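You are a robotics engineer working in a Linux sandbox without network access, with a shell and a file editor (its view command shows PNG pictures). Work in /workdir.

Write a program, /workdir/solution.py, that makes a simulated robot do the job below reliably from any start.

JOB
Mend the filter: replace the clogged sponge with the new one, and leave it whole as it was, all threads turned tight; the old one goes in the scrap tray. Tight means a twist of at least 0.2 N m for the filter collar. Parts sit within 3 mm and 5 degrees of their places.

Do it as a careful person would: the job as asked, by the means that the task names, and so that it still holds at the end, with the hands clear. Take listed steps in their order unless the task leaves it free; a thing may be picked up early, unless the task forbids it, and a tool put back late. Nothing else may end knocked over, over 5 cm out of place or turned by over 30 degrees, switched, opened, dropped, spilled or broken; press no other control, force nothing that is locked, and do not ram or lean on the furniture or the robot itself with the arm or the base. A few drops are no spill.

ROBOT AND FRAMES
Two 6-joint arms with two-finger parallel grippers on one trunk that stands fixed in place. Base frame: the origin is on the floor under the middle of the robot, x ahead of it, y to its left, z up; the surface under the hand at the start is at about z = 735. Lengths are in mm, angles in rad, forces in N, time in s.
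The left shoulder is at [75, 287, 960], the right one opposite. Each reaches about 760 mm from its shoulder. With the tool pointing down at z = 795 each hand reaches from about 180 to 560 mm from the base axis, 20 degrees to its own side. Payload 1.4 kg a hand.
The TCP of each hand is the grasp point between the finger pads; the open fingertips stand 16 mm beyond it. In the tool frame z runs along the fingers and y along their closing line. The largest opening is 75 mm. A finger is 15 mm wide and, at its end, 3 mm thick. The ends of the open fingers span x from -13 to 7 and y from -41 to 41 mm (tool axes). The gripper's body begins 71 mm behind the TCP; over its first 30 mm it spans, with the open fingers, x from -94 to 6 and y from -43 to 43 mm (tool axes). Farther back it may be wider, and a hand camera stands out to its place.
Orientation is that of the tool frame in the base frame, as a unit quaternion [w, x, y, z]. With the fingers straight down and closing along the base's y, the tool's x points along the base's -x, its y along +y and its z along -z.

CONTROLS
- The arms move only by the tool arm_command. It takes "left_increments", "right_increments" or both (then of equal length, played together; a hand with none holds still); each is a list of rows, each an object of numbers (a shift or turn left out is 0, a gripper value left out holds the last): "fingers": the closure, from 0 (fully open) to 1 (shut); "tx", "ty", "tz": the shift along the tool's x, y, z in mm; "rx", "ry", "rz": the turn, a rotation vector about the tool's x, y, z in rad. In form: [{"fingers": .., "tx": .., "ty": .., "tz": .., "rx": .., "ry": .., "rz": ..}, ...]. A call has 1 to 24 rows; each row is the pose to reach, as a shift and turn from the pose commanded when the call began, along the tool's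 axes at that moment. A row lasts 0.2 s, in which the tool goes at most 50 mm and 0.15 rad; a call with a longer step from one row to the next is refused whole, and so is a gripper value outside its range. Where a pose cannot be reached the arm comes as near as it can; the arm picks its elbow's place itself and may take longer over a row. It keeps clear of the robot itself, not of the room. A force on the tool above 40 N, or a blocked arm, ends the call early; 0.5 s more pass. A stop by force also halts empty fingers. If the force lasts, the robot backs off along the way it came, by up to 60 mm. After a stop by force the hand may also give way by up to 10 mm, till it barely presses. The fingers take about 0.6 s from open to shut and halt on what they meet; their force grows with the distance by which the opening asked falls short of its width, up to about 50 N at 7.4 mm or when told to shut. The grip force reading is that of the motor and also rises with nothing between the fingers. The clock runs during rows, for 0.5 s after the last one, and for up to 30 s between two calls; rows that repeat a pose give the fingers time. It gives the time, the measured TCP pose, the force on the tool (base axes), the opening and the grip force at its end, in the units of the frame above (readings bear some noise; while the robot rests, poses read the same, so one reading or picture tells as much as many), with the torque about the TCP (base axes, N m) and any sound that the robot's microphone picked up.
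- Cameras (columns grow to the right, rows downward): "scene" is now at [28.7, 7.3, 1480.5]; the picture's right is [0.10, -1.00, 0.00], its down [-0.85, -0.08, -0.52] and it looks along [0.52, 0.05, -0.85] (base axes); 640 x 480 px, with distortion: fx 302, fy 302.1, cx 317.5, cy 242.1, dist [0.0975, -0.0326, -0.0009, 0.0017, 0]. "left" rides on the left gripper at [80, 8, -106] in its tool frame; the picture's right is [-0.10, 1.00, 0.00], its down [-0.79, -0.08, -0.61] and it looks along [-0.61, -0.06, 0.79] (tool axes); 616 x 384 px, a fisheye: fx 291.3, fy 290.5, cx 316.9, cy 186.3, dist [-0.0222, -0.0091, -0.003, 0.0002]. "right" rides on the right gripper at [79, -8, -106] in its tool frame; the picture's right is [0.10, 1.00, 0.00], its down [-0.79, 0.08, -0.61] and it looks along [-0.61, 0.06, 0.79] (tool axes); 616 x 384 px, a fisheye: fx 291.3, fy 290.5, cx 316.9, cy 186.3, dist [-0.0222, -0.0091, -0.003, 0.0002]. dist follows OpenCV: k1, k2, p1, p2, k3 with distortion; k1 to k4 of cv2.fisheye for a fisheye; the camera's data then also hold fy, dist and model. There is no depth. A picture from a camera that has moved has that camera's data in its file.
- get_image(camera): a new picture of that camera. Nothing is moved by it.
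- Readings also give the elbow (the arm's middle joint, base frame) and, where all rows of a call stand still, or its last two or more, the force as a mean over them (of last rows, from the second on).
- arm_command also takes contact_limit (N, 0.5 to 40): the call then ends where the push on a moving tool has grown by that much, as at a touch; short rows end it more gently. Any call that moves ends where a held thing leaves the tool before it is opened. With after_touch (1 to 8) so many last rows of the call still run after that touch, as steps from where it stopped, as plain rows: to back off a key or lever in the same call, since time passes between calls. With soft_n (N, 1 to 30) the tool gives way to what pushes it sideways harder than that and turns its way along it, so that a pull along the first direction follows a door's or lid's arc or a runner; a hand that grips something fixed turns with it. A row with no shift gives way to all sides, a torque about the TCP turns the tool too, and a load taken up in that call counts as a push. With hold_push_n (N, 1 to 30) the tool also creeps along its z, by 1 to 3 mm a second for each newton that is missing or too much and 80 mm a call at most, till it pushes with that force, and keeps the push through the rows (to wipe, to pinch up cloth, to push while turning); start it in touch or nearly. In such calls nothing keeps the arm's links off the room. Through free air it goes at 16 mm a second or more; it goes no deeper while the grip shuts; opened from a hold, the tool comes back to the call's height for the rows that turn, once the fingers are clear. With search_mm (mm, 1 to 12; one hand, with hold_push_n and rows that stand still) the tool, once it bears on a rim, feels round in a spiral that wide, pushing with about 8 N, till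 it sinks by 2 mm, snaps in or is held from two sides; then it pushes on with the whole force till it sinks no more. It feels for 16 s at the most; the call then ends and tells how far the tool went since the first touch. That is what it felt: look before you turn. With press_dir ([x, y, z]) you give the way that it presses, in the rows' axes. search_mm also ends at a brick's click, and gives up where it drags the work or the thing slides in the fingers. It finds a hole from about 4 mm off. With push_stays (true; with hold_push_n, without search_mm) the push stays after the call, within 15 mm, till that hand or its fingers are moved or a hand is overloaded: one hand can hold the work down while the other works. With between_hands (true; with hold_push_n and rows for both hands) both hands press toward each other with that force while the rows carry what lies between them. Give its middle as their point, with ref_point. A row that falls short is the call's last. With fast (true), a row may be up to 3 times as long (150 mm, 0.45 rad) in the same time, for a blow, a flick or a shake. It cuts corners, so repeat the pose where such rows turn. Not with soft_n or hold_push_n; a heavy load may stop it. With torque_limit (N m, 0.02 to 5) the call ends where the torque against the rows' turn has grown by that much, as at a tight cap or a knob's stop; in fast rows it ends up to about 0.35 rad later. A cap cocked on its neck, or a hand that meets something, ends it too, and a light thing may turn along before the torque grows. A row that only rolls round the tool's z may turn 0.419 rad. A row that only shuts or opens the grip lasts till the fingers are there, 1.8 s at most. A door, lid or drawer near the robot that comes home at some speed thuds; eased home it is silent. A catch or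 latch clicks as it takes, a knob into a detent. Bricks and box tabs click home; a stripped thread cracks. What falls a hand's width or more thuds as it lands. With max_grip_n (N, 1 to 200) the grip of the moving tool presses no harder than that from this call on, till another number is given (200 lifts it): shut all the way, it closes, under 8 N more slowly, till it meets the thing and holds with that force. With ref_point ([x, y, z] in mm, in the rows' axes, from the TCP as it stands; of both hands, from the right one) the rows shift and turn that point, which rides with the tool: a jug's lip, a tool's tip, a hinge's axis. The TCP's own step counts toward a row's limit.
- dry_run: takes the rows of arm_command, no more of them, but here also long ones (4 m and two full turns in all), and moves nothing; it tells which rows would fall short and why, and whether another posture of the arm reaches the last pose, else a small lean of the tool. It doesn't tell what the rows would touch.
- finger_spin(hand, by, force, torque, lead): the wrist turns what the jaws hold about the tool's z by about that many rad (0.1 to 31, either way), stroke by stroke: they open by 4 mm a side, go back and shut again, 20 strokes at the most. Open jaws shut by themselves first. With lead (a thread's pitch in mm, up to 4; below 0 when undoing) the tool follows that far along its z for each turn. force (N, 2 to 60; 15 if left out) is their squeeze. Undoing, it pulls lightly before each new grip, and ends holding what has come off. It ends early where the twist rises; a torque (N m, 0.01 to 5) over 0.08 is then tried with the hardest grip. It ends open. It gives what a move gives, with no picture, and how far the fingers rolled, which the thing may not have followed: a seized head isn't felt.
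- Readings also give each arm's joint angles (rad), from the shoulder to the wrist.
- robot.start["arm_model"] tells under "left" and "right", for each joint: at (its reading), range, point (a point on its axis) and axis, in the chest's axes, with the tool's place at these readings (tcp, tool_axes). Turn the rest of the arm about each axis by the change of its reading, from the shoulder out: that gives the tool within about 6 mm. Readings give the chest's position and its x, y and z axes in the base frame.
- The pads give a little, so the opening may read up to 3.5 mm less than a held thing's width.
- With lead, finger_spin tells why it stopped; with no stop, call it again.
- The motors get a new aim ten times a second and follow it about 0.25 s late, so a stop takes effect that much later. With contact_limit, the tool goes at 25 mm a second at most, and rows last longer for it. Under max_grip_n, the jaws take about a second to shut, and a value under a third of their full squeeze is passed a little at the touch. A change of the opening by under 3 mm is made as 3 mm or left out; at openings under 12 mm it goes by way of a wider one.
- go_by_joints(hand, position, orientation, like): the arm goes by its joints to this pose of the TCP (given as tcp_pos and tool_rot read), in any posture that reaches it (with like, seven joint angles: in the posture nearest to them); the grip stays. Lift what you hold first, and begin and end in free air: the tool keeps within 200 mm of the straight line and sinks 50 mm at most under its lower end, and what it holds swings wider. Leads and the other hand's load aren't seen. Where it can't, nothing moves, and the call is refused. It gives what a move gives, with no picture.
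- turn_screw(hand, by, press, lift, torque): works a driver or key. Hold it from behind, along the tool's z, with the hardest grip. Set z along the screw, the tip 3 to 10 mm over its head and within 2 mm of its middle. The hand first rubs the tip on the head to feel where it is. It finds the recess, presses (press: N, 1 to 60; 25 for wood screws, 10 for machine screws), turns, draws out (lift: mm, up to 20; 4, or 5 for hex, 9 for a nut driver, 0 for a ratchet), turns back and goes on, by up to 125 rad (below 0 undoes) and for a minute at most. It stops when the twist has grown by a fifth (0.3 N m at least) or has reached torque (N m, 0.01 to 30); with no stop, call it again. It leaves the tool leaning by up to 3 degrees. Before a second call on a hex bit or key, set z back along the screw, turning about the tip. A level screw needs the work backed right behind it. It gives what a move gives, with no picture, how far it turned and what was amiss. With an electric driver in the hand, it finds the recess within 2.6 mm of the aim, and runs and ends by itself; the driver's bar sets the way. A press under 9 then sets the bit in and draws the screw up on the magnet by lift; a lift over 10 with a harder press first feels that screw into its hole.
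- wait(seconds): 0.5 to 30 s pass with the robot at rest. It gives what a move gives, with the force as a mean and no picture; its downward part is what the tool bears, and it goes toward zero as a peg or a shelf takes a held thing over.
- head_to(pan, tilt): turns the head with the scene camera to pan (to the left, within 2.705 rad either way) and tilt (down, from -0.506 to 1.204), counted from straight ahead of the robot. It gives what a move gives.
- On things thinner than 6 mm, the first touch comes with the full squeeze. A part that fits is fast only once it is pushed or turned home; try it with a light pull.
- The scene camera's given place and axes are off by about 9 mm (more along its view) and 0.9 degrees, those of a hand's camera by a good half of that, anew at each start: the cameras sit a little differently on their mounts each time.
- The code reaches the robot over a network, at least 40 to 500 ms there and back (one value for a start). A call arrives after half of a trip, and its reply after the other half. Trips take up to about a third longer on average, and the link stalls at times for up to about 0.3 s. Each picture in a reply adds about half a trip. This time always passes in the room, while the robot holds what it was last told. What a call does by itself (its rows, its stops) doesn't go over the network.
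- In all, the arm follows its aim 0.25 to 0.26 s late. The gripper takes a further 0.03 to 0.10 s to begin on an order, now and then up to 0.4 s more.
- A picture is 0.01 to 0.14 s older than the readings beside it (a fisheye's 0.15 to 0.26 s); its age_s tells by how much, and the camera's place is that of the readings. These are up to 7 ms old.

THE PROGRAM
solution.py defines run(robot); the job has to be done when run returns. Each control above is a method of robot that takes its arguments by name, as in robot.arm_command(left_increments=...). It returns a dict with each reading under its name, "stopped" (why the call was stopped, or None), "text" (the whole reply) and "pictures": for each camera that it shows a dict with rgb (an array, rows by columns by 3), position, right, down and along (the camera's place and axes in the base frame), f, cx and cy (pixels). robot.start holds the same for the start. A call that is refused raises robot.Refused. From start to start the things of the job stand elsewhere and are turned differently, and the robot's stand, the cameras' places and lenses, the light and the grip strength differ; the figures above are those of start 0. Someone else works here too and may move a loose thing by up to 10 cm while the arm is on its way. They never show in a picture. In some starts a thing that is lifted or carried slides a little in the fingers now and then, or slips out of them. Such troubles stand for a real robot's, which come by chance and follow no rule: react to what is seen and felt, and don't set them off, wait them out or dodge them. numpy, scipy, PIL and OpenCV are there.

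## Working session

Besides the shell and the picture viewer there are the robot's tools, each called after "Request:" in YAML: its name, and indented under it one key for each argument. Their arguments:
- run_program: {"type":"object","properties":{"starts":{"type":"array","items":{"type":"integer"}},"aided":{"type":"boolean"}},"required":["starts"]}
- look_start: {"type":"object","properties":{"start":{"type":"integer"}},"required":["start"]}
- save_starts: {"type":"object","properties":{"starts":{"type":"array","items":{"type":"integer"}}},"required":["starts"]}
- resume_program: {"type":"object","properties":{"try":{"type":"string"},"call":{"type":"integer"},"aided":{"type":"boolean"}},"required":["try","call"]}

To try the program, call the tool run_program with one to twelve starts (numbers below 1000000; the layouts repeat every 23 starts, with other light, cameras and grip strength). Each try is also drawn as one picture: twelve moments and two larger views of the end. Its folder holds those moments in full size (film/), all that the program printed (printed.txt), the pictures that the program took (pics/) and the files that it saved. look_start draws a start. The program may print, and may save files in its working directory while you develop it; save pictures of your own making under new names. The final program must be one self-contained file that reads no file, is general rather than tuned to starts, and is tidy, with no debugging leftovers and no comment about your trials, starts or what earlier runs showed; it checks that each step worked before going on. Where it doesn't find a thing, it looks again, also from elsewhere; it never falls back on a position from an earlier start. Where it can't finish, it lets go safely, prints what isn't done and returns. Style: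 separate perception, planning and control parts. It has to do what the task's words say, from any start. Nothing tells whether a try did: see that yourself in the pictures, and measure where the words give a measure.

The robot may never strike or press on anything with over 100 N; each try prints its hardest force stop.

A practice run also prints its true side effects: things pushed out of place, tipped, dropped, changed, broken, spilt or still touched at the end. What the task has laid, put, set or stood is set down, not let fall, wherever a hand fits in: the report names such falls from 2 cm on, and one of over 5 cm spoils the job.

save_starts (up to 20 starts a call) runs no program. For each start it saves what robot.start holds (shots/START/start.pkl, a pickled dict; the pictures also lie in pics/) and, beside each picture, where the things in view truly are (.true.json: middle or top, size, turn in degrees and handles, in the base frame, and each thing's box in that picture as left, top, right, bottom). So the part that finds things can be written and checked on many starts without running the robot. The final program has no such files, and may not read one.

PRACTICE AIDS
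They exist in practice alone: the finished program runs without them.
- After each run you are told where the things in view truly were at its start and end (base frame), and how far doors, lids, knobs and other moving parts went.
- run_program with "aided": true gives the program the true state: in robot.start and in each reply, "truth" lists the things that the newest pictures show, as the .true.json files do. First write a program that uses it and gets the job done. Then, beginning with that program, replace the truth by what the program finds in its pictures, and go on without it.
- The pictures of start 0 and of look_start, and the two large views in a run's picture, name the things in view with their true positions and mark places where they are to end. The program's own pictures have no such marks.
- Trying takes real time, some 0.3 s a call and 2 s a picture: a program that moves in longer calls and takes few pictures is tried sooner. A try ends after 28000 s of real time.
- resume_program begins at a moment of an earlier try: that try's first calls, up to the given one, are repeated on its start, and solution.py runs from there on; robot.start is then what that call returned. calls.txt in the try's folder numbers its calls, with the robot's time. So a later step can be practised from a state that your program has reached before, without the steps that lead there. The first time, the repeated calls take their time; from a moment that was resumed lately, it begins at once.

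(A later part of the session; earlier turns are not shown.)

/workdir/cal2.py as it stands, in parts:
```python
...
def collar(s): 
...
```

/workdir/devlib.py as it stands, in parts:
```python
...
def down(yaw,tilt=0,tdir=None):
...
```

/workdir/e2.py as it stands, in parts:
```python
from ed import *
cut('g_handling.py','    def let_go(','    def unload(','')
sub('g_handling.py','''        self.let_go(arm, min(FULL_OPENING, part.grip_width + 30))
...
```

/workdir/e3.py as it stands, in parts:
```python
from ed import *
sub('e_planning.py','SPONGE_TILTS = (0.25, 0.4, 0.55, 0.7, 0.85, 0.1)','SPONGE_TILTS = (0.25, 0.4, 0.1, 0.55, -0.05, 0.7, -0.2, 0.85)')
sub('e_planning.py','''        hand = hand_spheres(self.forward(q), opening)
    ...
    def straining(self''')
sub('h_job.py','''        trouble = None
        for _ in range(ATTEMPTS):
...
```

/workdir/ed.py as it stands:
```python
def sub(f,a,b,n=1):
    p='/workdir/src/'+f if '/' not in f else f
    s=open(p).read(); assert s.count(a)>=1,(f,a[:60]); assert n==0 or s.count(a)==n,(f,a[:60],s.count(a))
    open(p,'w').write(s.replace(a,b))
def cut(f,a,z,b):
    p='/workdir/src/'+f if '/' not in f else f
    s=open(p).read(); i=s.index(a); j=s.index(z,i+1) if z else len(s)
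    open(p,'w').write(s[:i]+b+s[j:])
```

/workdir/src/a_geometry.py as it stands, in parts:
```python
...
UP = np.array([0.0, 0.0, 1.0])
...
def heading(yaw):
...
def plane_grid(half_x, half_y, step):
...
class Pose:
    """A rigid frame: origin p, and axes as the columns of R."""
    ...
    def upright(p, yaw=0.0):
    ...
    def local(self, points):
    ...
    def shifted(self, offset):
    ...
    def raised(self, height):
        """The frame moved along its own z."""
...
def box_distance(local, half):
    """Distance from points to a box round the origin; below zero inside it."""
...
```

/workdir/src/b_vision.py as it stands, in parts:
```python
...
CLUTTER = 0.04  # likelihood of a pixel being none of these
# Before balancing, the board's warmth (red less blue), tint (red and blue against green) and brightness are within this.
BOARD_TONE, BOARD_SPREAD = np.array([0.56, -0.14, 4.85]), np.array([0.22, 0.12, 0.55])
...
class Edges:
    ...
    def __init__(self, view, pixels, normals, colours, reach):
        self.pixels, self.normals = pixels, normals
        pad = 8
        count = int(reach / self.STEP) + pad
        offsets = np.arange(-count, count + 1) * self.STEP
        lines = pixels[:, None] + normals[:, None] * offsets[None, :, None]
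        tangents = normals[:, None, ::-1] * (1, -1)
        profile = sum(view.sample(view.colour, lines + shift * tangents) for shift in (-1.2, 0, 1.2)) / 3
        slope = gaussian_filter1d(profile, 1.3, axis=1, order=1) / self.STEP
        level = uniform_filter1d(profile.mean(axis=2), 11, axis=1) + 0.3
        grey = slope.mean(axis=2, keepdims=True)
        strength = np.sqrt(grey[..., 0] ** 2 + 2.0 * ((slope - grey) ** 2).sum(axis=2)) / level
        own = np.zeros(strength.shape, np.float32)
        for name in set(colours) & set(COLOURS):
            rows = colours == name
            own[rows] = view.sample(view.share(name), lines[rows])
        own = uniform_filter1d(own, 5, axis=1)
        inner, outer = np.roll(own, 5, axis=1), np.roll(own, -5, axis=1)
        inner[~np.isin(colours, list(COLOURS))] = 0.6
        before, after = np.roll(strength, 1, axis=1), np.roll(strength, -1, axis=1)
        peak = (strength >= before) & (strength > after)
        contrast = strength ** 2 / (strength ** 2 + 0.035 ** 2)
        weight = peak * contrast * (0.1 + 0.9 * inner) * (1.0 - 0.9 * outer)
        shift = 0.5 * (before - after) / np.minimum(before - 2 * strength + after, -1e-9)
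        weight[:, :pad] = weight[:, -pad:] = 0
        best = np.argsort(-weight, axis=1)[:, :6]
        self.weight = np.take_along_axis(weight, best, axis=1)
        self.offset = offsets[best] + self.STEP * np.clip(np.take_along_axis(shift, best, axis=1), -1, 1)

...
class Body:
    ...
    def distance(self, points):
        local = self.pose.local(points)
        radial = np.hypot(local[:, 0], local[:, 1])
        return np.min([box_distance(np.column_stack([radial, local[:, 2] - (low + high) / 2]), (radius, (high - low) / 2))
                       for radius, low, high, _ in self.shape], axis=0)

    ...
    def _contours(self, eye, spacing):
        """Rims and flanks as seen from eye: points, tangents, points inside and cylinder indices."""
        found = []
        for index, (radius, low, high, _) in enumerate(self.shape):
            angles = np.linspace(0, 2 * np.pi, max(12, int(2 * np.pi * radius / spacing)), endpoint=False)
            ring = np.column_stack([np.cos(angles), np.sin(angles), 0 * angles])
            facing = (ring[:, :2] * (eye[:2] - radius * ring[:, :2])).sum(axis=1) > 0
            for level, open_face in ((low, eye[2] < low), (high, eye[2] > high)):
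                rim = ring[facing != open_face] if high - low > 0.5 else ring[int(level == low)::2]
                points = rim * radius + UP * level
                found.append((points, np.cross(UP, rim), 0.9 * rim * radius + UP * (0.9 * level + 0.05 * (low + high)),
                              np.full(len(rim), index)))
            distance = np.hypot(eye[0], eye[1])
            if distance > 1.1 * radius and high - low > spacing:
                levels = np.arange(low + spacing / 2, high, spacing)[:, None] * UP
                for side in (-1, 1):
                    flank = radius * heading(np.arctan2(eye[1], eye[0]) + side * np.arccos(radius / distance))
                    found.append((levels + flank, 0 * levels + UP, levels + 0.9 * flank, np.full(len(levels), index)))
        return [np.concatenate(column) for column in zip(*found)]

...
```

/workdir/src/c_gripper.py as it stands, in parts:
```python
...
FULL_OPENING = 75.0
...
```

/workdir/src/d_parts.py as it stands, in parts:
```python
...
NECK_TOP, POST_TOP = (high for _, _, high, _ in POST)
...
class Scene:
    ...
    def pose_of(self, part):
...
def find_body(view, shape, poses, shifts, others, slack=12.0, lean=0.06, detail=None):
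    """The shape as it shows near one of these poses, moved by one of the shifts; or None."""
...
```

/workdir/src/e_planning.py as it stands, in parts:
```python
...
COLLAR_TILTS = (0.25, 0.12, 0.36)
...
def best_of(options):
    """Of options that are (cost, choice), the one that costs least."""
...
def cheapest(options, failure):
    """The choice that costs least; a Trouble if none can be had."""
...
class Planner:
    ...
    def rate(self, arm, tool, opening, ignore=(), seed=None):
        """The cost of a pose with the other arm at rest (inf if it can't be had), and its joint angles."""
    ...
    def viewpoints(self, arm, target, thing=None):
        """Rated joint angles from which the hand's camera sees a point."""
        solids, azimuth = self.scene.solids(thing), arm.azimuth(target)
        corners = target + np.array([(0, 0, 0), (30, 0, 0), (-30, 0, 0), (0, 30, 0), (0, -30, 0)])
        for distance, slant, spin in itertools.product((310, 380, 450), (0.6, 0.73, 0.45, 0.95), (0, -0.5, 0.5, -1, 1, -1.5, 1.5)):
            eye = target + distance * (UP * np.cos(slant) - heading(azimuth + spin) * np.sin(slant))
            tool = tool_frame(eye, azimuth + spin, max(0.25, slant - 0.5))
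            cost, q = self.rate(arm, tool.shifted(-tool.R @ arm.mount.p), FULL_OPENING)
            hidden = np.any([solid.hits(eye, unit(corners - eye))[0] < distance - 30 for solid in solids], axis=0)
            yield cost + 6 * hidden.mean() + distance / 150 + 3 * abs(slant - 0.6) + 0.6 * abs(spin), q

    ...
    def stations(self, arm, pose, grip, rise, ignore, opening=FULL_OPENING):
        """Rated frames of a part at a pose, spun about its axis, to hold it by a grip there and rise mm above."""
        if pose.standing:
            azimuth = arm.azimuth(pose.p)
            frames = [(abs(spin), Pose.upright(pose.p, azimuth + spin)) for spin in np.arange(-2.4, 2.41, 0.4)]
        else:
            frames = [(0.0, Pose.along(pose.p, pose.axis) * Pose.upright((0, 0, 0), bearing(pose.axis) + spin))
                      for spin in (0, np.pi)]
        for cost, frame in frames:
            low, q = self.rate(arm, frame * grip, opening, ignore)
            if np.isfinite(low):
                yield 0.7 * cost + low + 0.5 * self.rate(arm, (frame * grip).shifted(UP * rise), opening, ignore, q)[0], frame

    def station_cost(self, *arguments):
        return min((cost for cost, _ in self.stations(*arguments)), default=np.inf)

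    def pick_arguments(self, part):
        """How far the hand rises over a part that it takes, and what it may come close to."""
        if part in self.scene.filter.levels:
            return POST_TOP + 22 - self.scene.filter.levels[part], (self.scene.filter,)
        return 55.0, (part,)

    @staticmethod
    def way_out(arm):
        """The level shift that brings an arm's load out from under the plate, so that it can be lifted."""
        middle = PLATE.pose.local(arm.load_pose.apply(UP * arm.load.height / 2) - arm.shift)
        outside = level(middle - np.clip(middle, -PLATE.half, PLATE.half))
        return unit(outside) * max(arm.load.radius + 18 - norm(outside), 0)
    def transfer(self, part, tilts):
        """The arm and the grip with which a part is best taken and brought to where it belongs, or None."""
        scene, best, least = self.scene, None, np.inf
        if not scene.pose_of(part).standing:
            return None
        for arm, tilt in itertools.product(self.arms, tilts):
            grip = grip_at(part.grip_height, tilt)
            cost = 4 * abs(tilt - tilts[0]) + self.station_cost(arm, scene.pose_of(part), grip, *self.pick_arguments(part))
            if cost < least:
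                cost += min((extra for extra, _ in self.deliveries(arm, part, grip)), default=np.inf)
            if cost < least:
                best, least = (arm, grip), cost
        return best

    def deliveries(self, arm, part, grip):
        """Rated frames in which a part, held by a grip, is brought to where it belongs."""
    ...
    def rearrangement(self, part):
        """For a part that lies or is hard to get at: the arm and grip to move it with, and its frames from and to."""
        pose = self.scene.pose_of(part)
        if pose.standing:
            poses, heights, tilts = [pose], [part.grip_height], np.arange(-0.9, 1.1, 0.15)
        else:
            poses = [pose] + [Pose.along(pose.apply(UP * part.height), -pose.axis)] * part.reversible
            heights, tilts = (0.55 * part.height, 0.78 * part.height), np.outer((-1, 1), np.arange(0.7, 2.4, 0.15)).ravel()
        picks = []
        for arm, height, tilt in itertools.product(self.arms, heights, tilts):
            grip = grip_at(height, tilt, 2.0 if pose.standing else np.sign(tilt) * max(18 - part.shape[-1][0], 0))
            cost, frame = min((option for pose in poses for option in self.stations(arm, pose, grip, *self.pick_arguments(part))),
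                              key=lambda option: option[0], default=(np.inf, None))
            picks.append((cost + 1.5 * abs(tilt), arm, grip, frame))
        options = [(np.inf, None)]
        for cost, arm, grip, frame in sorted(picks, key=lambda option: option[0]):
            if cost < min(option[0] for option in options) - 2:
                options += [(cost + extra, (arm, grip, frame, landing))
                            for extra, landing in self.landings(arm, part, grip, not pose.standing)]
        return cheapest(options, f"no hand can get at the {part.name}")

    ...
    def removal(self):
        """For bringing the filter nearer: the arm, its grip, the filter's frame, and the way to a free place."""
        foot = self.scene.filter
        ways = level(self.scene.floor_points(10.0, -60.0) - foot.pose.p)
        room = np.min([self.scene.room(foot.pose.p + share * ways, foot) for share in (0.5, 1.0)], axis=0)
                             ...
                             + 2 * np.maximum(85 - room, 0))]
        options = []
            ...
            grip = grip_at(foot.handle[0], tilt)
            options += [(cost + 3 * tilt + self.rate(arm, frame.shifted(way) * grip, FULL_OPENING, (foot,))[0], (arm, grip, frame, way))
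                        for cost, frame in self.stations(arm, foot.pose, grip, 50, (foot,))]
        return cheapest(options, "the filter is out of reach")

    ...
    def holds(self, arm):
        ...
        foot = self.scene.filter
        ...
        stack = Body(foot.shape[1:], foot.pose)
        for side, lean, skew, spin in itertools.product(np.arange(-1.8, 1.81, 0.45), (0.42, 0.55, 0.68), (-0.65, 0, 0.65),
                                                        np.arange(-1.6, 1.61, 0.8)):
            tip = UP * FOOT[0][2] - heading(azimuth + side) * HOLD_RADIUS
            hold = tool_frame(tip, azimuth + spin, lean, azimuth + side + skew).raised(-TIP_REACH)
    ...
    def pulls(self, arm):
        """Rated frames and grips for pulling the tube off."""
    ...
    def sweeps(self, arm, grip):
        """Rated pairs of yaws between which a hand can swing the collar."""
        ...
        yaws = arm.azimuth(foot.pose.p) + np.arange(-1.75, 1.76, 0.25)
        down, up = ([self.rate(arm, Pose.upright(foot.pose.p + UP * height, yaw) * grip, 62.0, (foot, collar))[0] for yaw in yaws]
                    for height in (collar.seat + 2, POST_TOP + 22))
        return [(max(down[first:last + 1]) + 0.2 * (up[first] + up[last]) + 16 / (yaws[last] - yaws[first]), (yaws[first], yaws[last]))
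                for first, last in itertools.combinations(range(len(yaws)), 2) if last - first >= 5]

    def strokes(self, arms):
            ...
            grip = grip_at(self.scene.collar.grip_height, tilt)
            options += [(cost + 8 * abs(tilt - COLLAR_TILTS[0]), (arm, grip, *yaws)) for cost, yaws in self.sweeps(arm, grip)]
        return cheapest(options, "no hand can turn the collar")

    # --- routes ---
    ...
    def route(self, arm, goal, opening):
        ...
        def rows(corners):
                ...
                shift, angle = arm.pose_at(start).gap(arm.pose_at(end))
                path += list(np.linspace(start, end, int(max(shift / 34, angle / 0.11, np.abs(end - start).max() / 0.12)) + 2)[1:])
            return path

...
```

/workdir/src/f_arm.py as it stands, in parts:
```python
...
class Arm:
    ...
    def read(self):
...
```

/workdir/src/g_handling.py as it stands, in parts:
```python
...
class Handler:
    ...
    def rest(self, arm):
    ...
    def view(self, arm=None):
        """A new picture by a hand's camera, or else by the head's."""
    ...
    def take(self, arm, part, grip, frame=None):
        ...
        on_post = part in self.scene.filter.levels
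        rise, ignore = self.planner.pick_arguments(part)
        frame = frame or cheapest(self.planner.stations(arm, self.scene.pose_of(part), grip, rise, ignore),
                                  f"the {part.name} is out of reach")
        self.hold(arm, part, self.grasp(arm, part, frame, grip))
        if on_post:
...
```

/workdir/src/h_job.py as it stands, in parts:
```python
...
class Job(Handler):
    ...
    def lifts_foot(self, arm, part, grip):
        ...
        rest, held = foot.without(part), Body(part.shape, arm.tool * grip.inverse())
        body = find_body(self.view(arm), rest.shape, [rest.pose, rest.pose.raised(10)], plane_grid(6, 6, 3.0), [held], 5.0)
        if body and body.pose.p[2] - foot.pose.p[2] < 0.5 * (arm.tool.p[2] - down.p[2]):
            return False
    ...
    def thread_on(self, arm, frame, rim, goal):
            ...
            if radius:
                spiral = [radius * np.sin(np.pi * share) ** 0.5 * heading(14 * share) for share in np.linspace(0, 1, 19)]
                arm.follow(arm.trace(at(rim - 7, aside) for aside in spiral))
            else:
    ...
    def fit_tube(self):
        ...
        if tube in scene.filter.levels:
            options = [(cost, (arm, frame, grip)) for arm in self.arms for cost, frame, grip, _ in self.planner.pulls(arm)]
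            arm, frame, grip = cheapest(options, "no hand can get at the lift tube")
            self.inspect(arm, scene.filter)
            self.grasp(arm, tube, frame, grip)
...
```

```bash
cd /workdir && cp -r src old/src_run026 && cat > tmp/tidy1.py <<'EOF'
import sys; sys.path.insert(0,'/workdir')
from ed import *
sub('b_vision.py',"# Before balancing, the board's warmth (red less blue), tint (red and blue against green) and brightness are within this.",
"# The board's warmth (red less blue), tint (red and blue against green) and brightness before balancing.")
sub('b_vision.py',"""        return np.min([box_distance(np.column_stack([radial, local[:, 2] - (low + high) / 2]), (radius, (high - low) / 2))
                       for radius, low, high, _ in self.shape], axis=0)""",
"""        return np.min([box_distance(np.column_stack([radial, local[:, 2] - (low + high) / 2]), (r, (high - low) / 2))
                       for r, low, high, _ in self.shape], axis=0)""")
sub('b_vision.py',"""        level = uniform_filter1d(profile.mean(axis=2), 11, axis=1) + 0.3
""","""        brightness = uniform_filter1d(profile.mean(axis=2), 11, axis=1) + 0.3
""")
sub('b_vision.py',"((slope - grey) ** 2).sum(axis=2)) / level","((slope - grey) ** 2).sum(axis=2)) / brightness")
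sub('b_vision.py',"""            for level, open_face in ((low, eye[2] < low), (high, eye[2] > high)):
                rim = ring[facing != open_face] if high - low > 0.5 else ring[int(level == low)::2]
                points = rim * radius + UP * level
                found.append((points, np.cross(UP, rim), 0.9 * rim * radius + UP * (0.9 * level + 0.05 * (low + high)),
                              np.full(len(rim), index)))""",
"""            for end, open_face in ((low, eye[2] < low), (high, eye[2] > high)):
                rim = ring[facing != open_face] if high - low > 0.5 else ring[int(end == low)::2]
                points = rim * radius + UP * end
                found.append((points, np.cross(UP, rim), 0.9 * rim * radius + UP * (0.9 * end + 0.05 * (low + high)),
                              np.full(len(rim), index)))""")
sub('e_planning.py',"""        for distance, slant, spin in itertools.product((310, 380, 450), (0.6, 0.73, 0.45, 0.95), (0, -0.5, 0.5, -1, 1, -1.5, 1.5)):
""","""        distances, slants, spins = (310, 380, 450), (0.6, 0.73, 0.45, 0.95), (0, -0.5, 0.5, -1, 1, -1.5, 1.5)
        for distance, slant, spin in itertools.product(distances, slants, spins):
""")
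sub('e_planning.py',"""                yield 0.7 * cost + low + 0.5 * self.rate(arm, (frame * grip).shifted(UP * rise), opening, ignore, q)[0], frame
""","""                high = self.rate(arm, (frame * grip).shifted(UP * rise), opening, ignore, q)[0]
                yield 0.7 * cost + low + 0.5 * high, frame
""")
sub('e_planning.py',"""    def station_cost(self, *arguments):
        return min((cost for cost, _ in self.stations(*arguments)), default=np.inf)

""","")
sub('e_planning.py',"""        return 55.0, (part,)

""","""        return 55.0, (part,)

    def pickups(self, arm, part, grip, pose=None):
        \"\"\"Rated frames in which a part can be taken by a grip.\"\"\"
        return self.stations(arm, pose or self.scene.pose_of(part), grip, *self.pick_arguments(part))

""")
sub('e_planning.py',"""            cost = 4 * abs(tilt - tilts[0]) + self.station_cost(arm, scene.pose_of(part), grip, *self.pick_arguments(part))
            if cost < least:
                cost += min((extra for extra, _ in self.deliveries(arm, part, grip)), default=np.inf)
""","""            cost = 4 * abs(tilt - tilts[0]) + best_of(self.pickups(arm, part, grip))[0]
            if cost < least:
                cost += best_of(self.deliveries(arm, part, grip))[0]
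""")
sub('e_planning.py',"""            heights, tilts = (0.55 * part.height, 0.78 * part.height), np.outer((-1, 1), np.arange(0.7, 2.4, 0.15)).ravel()
""","""            heights = (0.55 * part.height, 0.78 * part.height)
            tilts = np.outer((-1, 1), np.arange(0.7, 2.4, 0.15)).ravel()
""")
sub('e_planning.py',"""            cost, frame = min((option for pose in poses for option in self.stations(arm, pose, grip, *self.pick_arguments(part))),
                              key=lambda option: option[0], default=(np.inf, None))
""","""            cost, frame = best_of(option for end in poses for option in self.pickups(arm, part, grip, end))
""")
sub('e_planning.py',"""            options += [(cost + 3 * tilt + self.rate(arm, frame.shifted(way) * grip, FULL_OPENING, (foot,))[0], (arm, grip, frame, way))
                        for cost, frame in self.stations(arm, foot.pose, grip, 50, (foot,))]
""","""            for cost, frame in self.stations(arm, foot.pose, grip, 50, (foot,)):
                arrival = self.rate(arm, frame.shifted(way) * grip, FULL_OPENING, (foot,))[0]
                options.append((cost + 3 * tilt + arrival, (arm, grip, frame, way)))
""")
sub('e_planning.py',"""        for side, lean, skew, spin in itertools.product(np.arange(-1.8, 1.81, 0.45), (0.42, 0.55, 0.68), (-0.65, 0, 0.65),
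                                                        np.arange(-1.6, 1.61, 0.8)):
""","""        sides, spins = np.arange(-1.8, 1.81, 0.45), np.arange(-1.6, 1.61, 0.8)
        for side, lean, skew, spin in itertools.product(sides, (0.42, 0.55, 0.68), (-0.65, 0, 0.65), spins):
""")
sub('e_planning.py',"""        down, up = ([self.rate(arm, Pose.upright(foot.pose.p + UP * height, yaw) * grip, 62.0, (foot, collar))[0] for yaw in yaws]
                    for height in (collar.seat + 2, POST_TOP + 22))
        return [(max(down[first:last + 1]) + 0.2 * (up[first] + up[last]) + 16 / (yaws[last] - yaws[first]), (yaws[first], yaws[last]))
                for first, last in itertools.combinations(range(len(yaws)), 2) if last - first >= 5]
""","""        down, up = ([self.rate(arm, Pose.upright(foot.pose.p + UP * height, yaw) * grip, 62.0, (foot, collar))[0]
                     for yaw in yaws] for height in (collar.seat + 2, POST_TOP + 22))
        return [(max(down[i:j + 1]) + 0.2 * (up[i] + up[j]) + 16 / (yaws[j] - yaws[i]), (yaws[i], yaws[j]))
                for i, j in itertools.combinations(range(len(yaws)), 2) if j - i >= 5]
""")
sub('e_planning.py',"""            options += [(cost + 8 * abs(tilt - COLLAR_TILTS[0]), (arm, grip, *yaws)) for cost, yaws in self.sweeps(arm, grip)]
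""","""            options += [(cost + 8 * abs(tilt - COLLAR_TILTS[0]), (arm, grip, *yaws))
                        for cost, yaws in self.sweeps(arm, grip)]
""")
sub('e_planning.py',"""                path += list(np.linspace(start, end, int(max(shift / 34, angle / 0.11, np.abs(end - start).max() / 0.12)) + 2)[1:])
""","""                count = int(max(shift / 34, angle / 0.11, np.abs(end - start).max() / 0.12)) + 2
                path += list(np.linspace(start, end, count)[1:])
""")
sub('g_handling.py',"""        rise, ignore = self.planner.pick_arguments(part)
        frame = frame or cheapest(self.planner.stations(arm, self.scene.pose_of(part), grip, rise, ignore),
                                  f"the {part.name} is out of reach")
""","""        rise = self.planner.pick_arguments(part)[0]
        frame = frame or cheapest(self.planner.pickups(arm, part, grip), f"the {part.name} is out of reach")
""")
sub('h_job.py',"""        body = find_body(self.view(arm), rest.shape, [rest.pose, rest.pose.raised(10)], plane_grid(6, 6, 3.0), [held], 5.0)
""","""        guesses = [rest.pose, rest.pose.raised(10)]
        body = find_body(self.view(arm), rest.shape, guesses, plane_grid(6, 6, 3.0), [held], 5.0)
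""")
sub('h_job.py',"""                spiral = [radius * np.sin(np.pi * share) ** 0.5 * heading(14 * share) for share in np.linspace(0, 1, 19)]
""","""                spiral = [radius * np.sin(np.pi * t) ** 0.5 * heading(14 * t) for t in np.linspace(0, 1, 19)]
""")
sub('h_job.py',"""            options = [(cost, (arm, frame, grip)) for arm in self.arms for cost, frame, grip, _ in self.planner.pulls(arm)]
""","""            options = [(cost, (arm, frame, grip))
                       for arm in self.arms for cost, frame, grip, _ in self.planner.pulls(arm)]
""")
EOF
./py tmp/tidy1.py && awk 'length>120{print FILENAME":"FNR": "$0}' src/*.py; grep -n station_cost -r src *.py; cat > lint.py <<'EOF'
import ast,re,glob,collections
src=''.join(open(f).read() for f in sorted(glob.glob('/workdir/src/[a-y]_*.py')))
t=ast.parse(src)
loads=collections.Counter()
for n in ast.walk(t):
    if isinstance(n,ast.Name) and isinstance(n.ctx,ast.Load): loads[n.id]+=1
    if isinstance(n,ast.Attribute) and isinstance(n.ctx,ast.Load): loads[n.attr]+=1
for n in ast.walk(t):
    if isinstance(n,(ast.FunctionDef,ast.ClassDef)) and not loads[n.name] and not n.name.startswith('__'): print('unused def',n.name,n.lineno)
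    if isinstance(n,ast.Attribute) and isinstance(n.ctx,ast.Store) and not loads[n.attr]: print('unused attr',n.attr,n.lineno)
    if isinstance(n,(ast.Import,ast.ImportFrom)):
        for a in n.names:
            if not loads[a.asname or a.name]: print('unused import',a.name)
    if isinstance(n,ast.FunctionDef):
        st={x.id for x in ast.walk(n) if isinstance(x,ast.Name) and isinstance(x.ctx,ast.Store)}|{a.arg for a in n.args.args}
        ld={x.id for x in ast.walk(n) if isinstance(x,ast.Name) and isinstance(x.ctx,ast.Load)}
        for v in st-ld-{'_','self'}: print('unused var',n.name,v)
for n in t.body:
    if isinstance(n,ast.Assign):
        for x in ast.walk(n):
            if isinstance(x,ast.Name) and isinstance(x.ctx,ast.Store) and not loads[x.id]: print('unused const',x.id)
EOF
./py lint.py
```

```text
an9.py:18:    print('stand r',r,np.array([pl.station_cost(arm,Pose(p),grip_on(part,t),75.,50,(part,)) for t in tilts]).round(1))
an9.py:23:        print('lie r',r,'axis',k,np.array([pl.station_cost(arm,pose,grip_on(part,t),75.,50,(part,)) for t in tilts]).round(1))
solution.py:1055:    def station_cost(self, *arguments):
solution.py:1078:            cost = 4 * abs(tilt - tilts[0]) + self.station_cost(arm, scene.pose_of(part), grip, *self.pick_arguments(part))
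unused const _
unused const _
unused const _
```

```bash
cd /workdir && cat mock.py; cat sh.sh
```

```text
"""Offline logic test: ideal arms, perception replaced by truth."""
import glob,os,sys,pickle,json,time
s=int(sys.argv[1]); opts=sys.argv[2:]
os.environ['DBGFILE']=f'/workdir/tmp/mock{s}.txt'
for f in sorted(glob.glob('/workdir/src/[a-y]_*.py')): exec(compile(open(f).read(),f,'exec'))
st=pickle.load(open(f'/workdir/shots/{s}/start.pkl','rb')); T={}
for c in ['scene','left','right']:
    for t in json.load(open(f'/workdir/shots/{s}/pics/000_{c}.true.json'))['things']: T[t['name']]=t
t=T['airlift scrap']; Rb=turn(UP*np.radians(t['yaw']+90)); W=Scene()
W.place_board(Pose(np.r_[t['top'][:2],744]-Rb@(-50,180,0),Rb)); W.place_tray(W.board*Pose((-50,180,0)))
W.filter.pose=Pose(np.r_[T['filter foot']['centre'][:2],744])
W.new_sponge.pose=Pose(np.r_[T['new sponge']['centre'][:2] if 'new sponge' in T else (169,-448),744])
rng=np.random.default_rng(s+len(opts))
def twin(shape):
    if shape[0][3]=='dark': return W.filter
    return next(p for p in W.parts if p.shape[0][3]==shape[0][3])
def truepose(b): return b.pose if b is W.filter else W.pose_of(b)
class View:
    def __init__(self,p,pose=None,gripper=None,floor=None): self.pose=pose or Pose(p['position']); self.gripper=gripper
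def find_board(v): return W.board
def find_tray(v,sc,pts): return W.tray.pose.raised(-11),1.0
def calibrate_mount(n,s): return n,1.0
def seen(shape):
    b=Body(shape,truepose(twin(shape))); b.quality=b.match=0.8; b.seen_height=10; return b
def find_body(v,shape,poses,shifts,others,*a,**k):
    b=seen(shape); return b if norm(b.middle-poses[0].apply(UP*b.height/2))<np.abs(shifts).max()*1.3+8 else None
def find_anywhere(v,sc,thing): return None if twin(thing.shape) in W.filter.levels else seen(thing.shape)
def find_level(v,sc,part,lo,hi):
    h=W.filter.levels.get(twin(part.shape)); return h if h is not None and lo-2<h<hi+2 else None
def find_held(v,part,pose,w):
    if not any(h and h[0] is twin(part.shape) for h in R.held.values()): return None
    b=seen(part.shape)
    if np.dot(b.pose.axis,pose.axis)<0: b.pose=Pose.along(b.pose.apply(UP*b.height),-b.pose.axis)
    return b
def fills_fingers(v,part): return False
def _mfit(self,*a,**k):
    b=seen(self.shape); self.pose,self.quality=b.pose,0.8; return self
Body.fit=_mfit
DEAD_BAND=DEAD_BAND*0.05
PLAN=[0]; _st=Arm.straining
PUSH={}
def straining(self,f,q):
    if not PLAN[0]: PUSH[self.name]=f[2]
    return _st(self,f,q)*(1 if PLAN[0] else 0)
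Arm.straining=straining
_tug=Planner.tug
def tug(self,*a):
    PLAN[0]=1
    try: return _tug(self,*a)
    finally: PLAN[0]=0
Planner.tug=tug
class Robot:
    class Refused(Exception): pass
    def __init__(self):
        self.start=st; chest=Pose(st["chest position"], np.array(st["chest axes"]).T); self.t=0; self.tz=0; self.worst=(99,None); self.drops=[o[5:] for o in opts if o.startswith('drop:')]
        self.K={h:Kinematics(st['arm_model'][h],chest) for h in ('left','right')}; self.q={h:K.home.copy() for h,K in self.K.items()}
        self.w={h:75.0 for h in self.K}; self.held={h:None for h in self.K}; self.minq3=9; self.cmd={h:K.forward(self.q[h]) for h,K in self.K.items()}
    def reply(self,text='',stopped=None):
        o={'time':self.t,'text':text,'stopped':stopped,'pictures':{}}
        for h,K in self.K.items():
            t=K.forward(self.q[h]); x,y,z,w=Rotation.from_matrix(t.R).as_quat(); q=np.zeros(7); q[K.used]=self.q[h]
            o.update({h+'_tcp_pos':t.p,h+'_tool_rot':[w,x,y,z],h+'_joint angles':q,h+'_grip_width':self.w[h],h+'_wrist_force':[0,0,0],h+'_ft_torque':[0,0,self.tz],h+'_grasp_force':0})
        return o
    def get_image(self,camera): self.t+=0.3; return {**self.reply(),'pictures':{camera:st['pictures'][camera]}}
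    def wait(self,seconds): self.t+=seconds; return self.reply()
    def head_to(self,**k): return self.reply()
    def arm_command(self,**k):
        text=''; stopped=None; self.tz=0; both='left_increments' in k and 'right_increments' in k
        for h,K in self.K.items():
            rows=k.get(h+'_increments')
            if not rows: continue
            assert len(rows)<=24
            o=self.cmd[h]; last=o; lastp=K.forward(self.q[h]); o2='left' if h=='right' else 'right'
            for i,r in enumerate(rows):
                p=o*Pose([r['tx'],r['ty'],r['tz']],turn([r['rx'],r['ry'],r['rz']])); d,a=last.gap(p); assert d<=50 and a<=0.15,(d,a)
                last=self.cmd[h]=p
                held=self.held[h]
                if held and held[0] not in W.filter.levels and held[0] is not W.filter:
                    pp=p*held[1]; part=held[0]; on=norm(level(pp.p-W.filter.pose.p))<5
                    floor=744+((99 if part is W.collar else 112 if part is W.tube else 40) if on else 4 if W.tray.distance(pp.p[None]*(1,1,0)+UP*750)[0]<0 else 0)
                    if pp.axis[2]>0.9 and pp.p[2]<floor:
                        p=p.shifted(UP*(floor-pp.p[2]))
                        if on and part is W.collar: W.filter.add(part,floor-744)
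                q,miss=K.inverse(p,self.q[h]); q=np.clip(q,*K.limits.T); miss=K.forward(q).gap(p)[0]
                self.q[h]=q; self.minq3=min(self.minq3,q[2])
                if held and not both and (held[0] is W.filter or W.filter.levels.get(held[0],200)<{W.tube:109,W.collar:98}.get(held[0],0)):
                    fp=(p*held[1]).p-UP*W.filter.levels.get(held[0],0); W.filter.pose=Pose(level(fp)+UP*(fp[2] if fp[2]>750 else 744))
                if held and held[0] is not W.filter:
                    part=held[0]
                    if part is W.collar and part in W.filter.levels:
                        lv=W.filter.levels[part]; dy=rotvec(p.R@lastp.R.T)[2]
                        if lv>=99 and (p*held[1]).p[2]>744+103: W.filter.remove(part)
                        else: W.filter.add(part,float(np.clip(lv+dy*3/6.283,90,99)))
                        if lv<=90 and dy<-0.01: self.tz=0.4
                    elif part in W.filter.levels and part is not W.tube and (p*held[1]).p[2]>744+45: W.filter.remove(part)
                    if part not in W.filter.levels: part.pose=p*held[1]
                    if part not in W.filter.levels and self.drops and self.drops[0] in part.name and norm(level(part.pose.p-W.filter.pose.p))>100 and part.pose.p[2]>790:
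                        self.drops.pop(0); part.pose=part.resting_poses(part.pose.p)[rng.integers(1,9)]; self.held[h]=None; self.w[h]=0.; stopped='the held thing left the tool'; break
                lastp=p
                sp=K.spheres(q,self.w[h]); near=[b for b in [W.filter]+list(W.parts) if truepose(b) is not None and b.shape and Body(b.shape,truepose(b)).distance(p.p[None])[0]<14]
                for name,g in [(getattr(b,'name',type(b).__name__+str(b.half) if isinstance(b,Box) else ''),(b.distance(sp[:,:3])-sp[:,3]).min()) for b in W.solids(*near,*([held[0]] if held else []))]+[('arm',sphere_gaps(sp,self.K[o2].spheres(self.q[o2],self.w[o2])).min())]:
                    if g<self.worst[0] and self.t>1: self.worst=(round(g),name,h,len(LOG))
                self.own=min(getattr(self,'own',(99,)),(round(K.own_room(q,self.w[h])),len(LOG)))
                if miss>2: text+=f'approached as far as the arm can: row {i+1} (miss {miss:.0f} q {q})'; break
            self.t+=0.2*len(rows)/(2 if both else 1)+0.7
            f=rows[-1].get('fingers'); t=K.forward(self.q[h])
            if f is not None and not stopped:
                w=75*(1-f)
                if (w<1 or (k.get('max_grip_n',200)<20)) and not self.held[h]:
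                    for b in W.parts[::-1]:
                        pp=W.pose_of(b); l=pp.local(t.p)
                        if norm(l[:2])<9 and 0<l[2]<b.height+9 and self.w[h]>b.grip_width: w=b.grip_width; self.held[h]=(b,t.inverse()*pp); break
                    l=W.filter.pose.local(t.p)
                    if not self.held[h] and norm(l[:2])<9 and 100<l[2]<120: self.held[h]=(W.filter,t.inverse()*W.filter.pose); W.filter.grip_width=21.
                    if self.held[h]: w=self.held[h][0].grip_width
                elif self.held[h] and w<=self.w[h]: w=self.w[h]
                elif self.held[h] and w>self.w[h]:
                    b=self.held[h][0]; self.held[h]=None
                    if b not in W.filter.levels and b is not W.filter:
                        if norm(level(b.pose.p-W.filter.pose.p))<5: W.filter.add(b,b.seat)
                        elif b.pose.axis[2]>0.5: b.pose=Pose(level(b.pose.p)+UP*744)
                        elif b.pose.axis[2]<-0.5: b.pose=Pose(level(b.middle)+UP*744)
                self.w[h]=w
            if self.held[h] and self.held[h][0] is W.tube and (both if W.tube in W.filter.levels else PUSH.get(h,0)<-19):
                self.q[h]=K.inverse(t.shifted(UP*(45 if both else 852-W.tube.pose.p[2])),self.q[h])[0]; text+='heard: pop' if both else 'heard: snap'
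                if both: W.filter.remove(W.tube); W.tube.pose=K.forward(self.q[h])*self.held[h][1]
                else: W.filter.add(W.tube,108.); self.cmd[h]=self.cmd[h]
        PUSH.clear()
        if stopped: self.cmd={h:K.forward(self.q[h]) for h,K in self.K.items()}
        return self.reply(text,stopped)
exec(open('/workdir/harness.py').read()); SAVE[0]=False
os.chdir('/workdir/tmp'); t0=time.time(); R=Robot(); run(R)
txt=open(os.environ['DBGFILE']).read()
print(s,'sim %.0fs cpu %.0fs'%(R.t,time.time()-t0),'calls',len(LOG),'troubles',txt.count('recover()'),'worst',R.worst,'own',R.own,'q3 %.2f'%R.minq3,{p.name:h for p,h in W.filter.levels.items()},'tray',W.tray.pose.local(W.old_sponge.pose.p)[:2] if W.old_sponge.pose else None)
#!/bin/bash
# usage: sh.sh run from to [pattern]
awk -F'[][ ]' -v a=$2 -v b=$3 '($2>=a && $2<=b) || !/^\[/' runs/$1/dbg.txt | grep -E "${4:-.}" | sed -E 's/ off\[[^]]*\]//; s/ +/ /g; s/\[ /[/g; s/, False, View|, True, View//; s/ tray\[.*//' | cut -c1-${W:-210}
```

```bash
cd /workdir && seq 0 22 | xargs -P 2 -I{} ./py mock.py {} 2>&1 | sort -n
```

```text
0 sim 537s cpu 24s calls 272 troubles 0 worst (-1, 'filter', 'right', 18) own (98, 108) q3 0.74 {'new sponge': 40.0, 'collar': 90.0, 'lift tube': 108.0} tray [ 0.1 -0.1]
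1 sim 555s cpu 28s calls 287 troubles 0 worst (-1, 'filter', 'right', 33) own (35, 122) q3 0.86 {'new sponge': 40.0, 'collar': 90.0, 'lift tube': 108.0} tray [-0.  -0.1]
2 sim 539s cpu 24s calls 275 troubles 0 worst (0, 'filter', 'left', 20) own (7, 31) q3 0.99 {'new sponge': 40.0, 'collar': 90.0, 'lift tube': 108.0} tray [-0.1 -0. ]
3 sim 536s cpu 29s calls 273 troubles 0 worst (0, 'filter', 'left', 18) own (8, 12) q3 1.06 {'new sponge': 40.0, 'collar': 90.0, 'lift tube': 108.0} tray [ 0.1 -0. ]
4 sim 541s cpu 27s calls 276 troubles 0 worst (0, 'filter', 'left', 26) own (41, 165) q3 0.97 {'new sponge': 40.0, 'collar': 90.0, 'lift tube': 108.0} tray [ 0.1 -0. ]
5 sim 535s cpu 27s calls 275 troubles 0 worst (0, 'filter', 'left', 27) own (13, 181) q3 1.07 {'new sponge': 40.0, 'collar': 90.0, 'lift tube': 108.0} tray [-0.1  0.2]
6 sim 533s cpu 27s calls 272 troubles 0 worst (-1, 'filter', 'right', 18) own (21, 49) q3 1.24 {'new sponge': 40.0, 'collar': 90.0, 'lift tube': 108.0} tray [ 0.  -0.1]
7 sim 535s cpu 22s calls 274 troubles 0 worst (0, 'filter', 'right', 18) own (32, 12) q3 0.86 {'new sponge': 40.0, 'collar': 90.0, 'lift tube': 108.0} tray [-0.  -0.1]
8 sim 522s cpu 22s calls 270 troubles 0 worst (0, 'filter', 'right', 26) own (65, 35) q3 0.93 {'new sponge': 40.0, 'collar': 90.0, 'lift tube': 108.0} tray [-0.  -0.1]
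9 sim 541s cpu 25s calls 274 troubles 0 worst (0, 'filter', 'right', 26) own (36, 35) q3 0.89 {'new sponge': 40.0, 'collar': 90.0, 'lift tube': 108.0} tray [-0.  -0.1]
10 sim 532s cpu 29s calls 273 troubles 0 worst (-1, 'filter', 'left', 18) own (37, 12) q3 0.71 {'new sponge': 40.0, 'collar': 90.0, 'lift tube': 108.0} tray [ 0.1 -0. ]
11 sim 564s cpu 40s calls 295 troubles 0 worst (-1, 'filter', 'right', 18) own (65, 35) q3 0.75 {'new sponge': 40.0, 'collar': 90.0, 'lift tube': 108.0} tray [ 0.2 -0. ]
12 sim 545s cpu 28s calls 275 troubles 0 worst (-1, 'filter', 'left', 19) own (33, 13) q3 0.92 {'new sponge': 40.0, 'collar': 90.0, 'lift tube': 108.0} tray [ 0.1 -0. ]
13 sim 537s cpu 31s calls 274 troubles 0 worst (-1, 'filter', 'left', 18) own (57, 166) q3 0.86 {'new sponge': 40.0, 'collar': 90.0, 'lift tube': 108.0} tray [-0. -0.]
14 sim 542s cpu 26s calls 276 troubles 0 worst (-1, 'filter', 'left', 18) own (30, 108) q3 0.88 {'new sponge': 40.0, 'collar': 90.0, 'lift tube': 108.0} tray [0.1 0. ]
15 sim 532s cpu 23s calls 273 troubles 0 worst (-1, 'filter', 'right', 18) own (19, 160) q3 0.72 {'new sponge': 40.0, 'collar': 90.0, 'lift tube': 108.0} tray [ 0. -0.]
16 sim 532s cpu 27s calls 273 troubles 0 worst (-1, 'filter', 'left', 18) own (30, 162) q3 0.90 {'new sponge': 40.0, 'collar': 90.0, 'lift tube': 108.0} tray [ 0.1 -0. ]
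17 sim 545s cpu 26s calls 277 troubles 0 worst (0, 'filter', 'left', 20) own (7, 31) q3 1.20 {'new sponge': 40.0, 'collar': 90.0, 'lift tube': 108.0} tray [-0. -0.]
18 sim 548s cpu 27s calls 283 troubles 0 worst (0, 'filter', 'right', 26) own (99,) q3 0.83 {'new sponge': 40.0, 'collar': 90.0, 'lift tube': 108.0} tray [ 0.1 -0.1]
19 sim 564s cpu 29s calls 289 troubles 0 worst (-1, 'filter', 'right', 34) own (38, 52) q3 0.85 {'new sponge': 40.0, 'collar': 90.0, 'lift tube': 108.0} tray [ 0.1 -0.1]
20 sim 539s cpu 25s calls 273 troubles 0 worst (-1, 'filter', 'right', 18) own (56, 12) q3 0.71 {'new sponge': 40.0, 'collar': 90.0, 'lift tube': 108.0} tray [ 0.1 -0.1]
21 sim 536s cpu 26s calls 274 troubles 0 worst (0, 'filter', 'left', 18) own (9, 12) q3 0.88 {'new sponge': 40.0, 'collar': 90.0, 'lift tube': 108.0} tray [-0.1 -0. ]
22 sim 532s cpu 26s calls 273 troubles 0 worst (-1, 'filter', 'left', 18) own (54, 12) q3 0.78 {'new sponge': 40.0, 'collar': 90.0, 'lift tube': 108.0} tray [-0. -0.]
```

```bash
cd /workdir && ./py build.py dev
```

```text
dev 2508 lines
```

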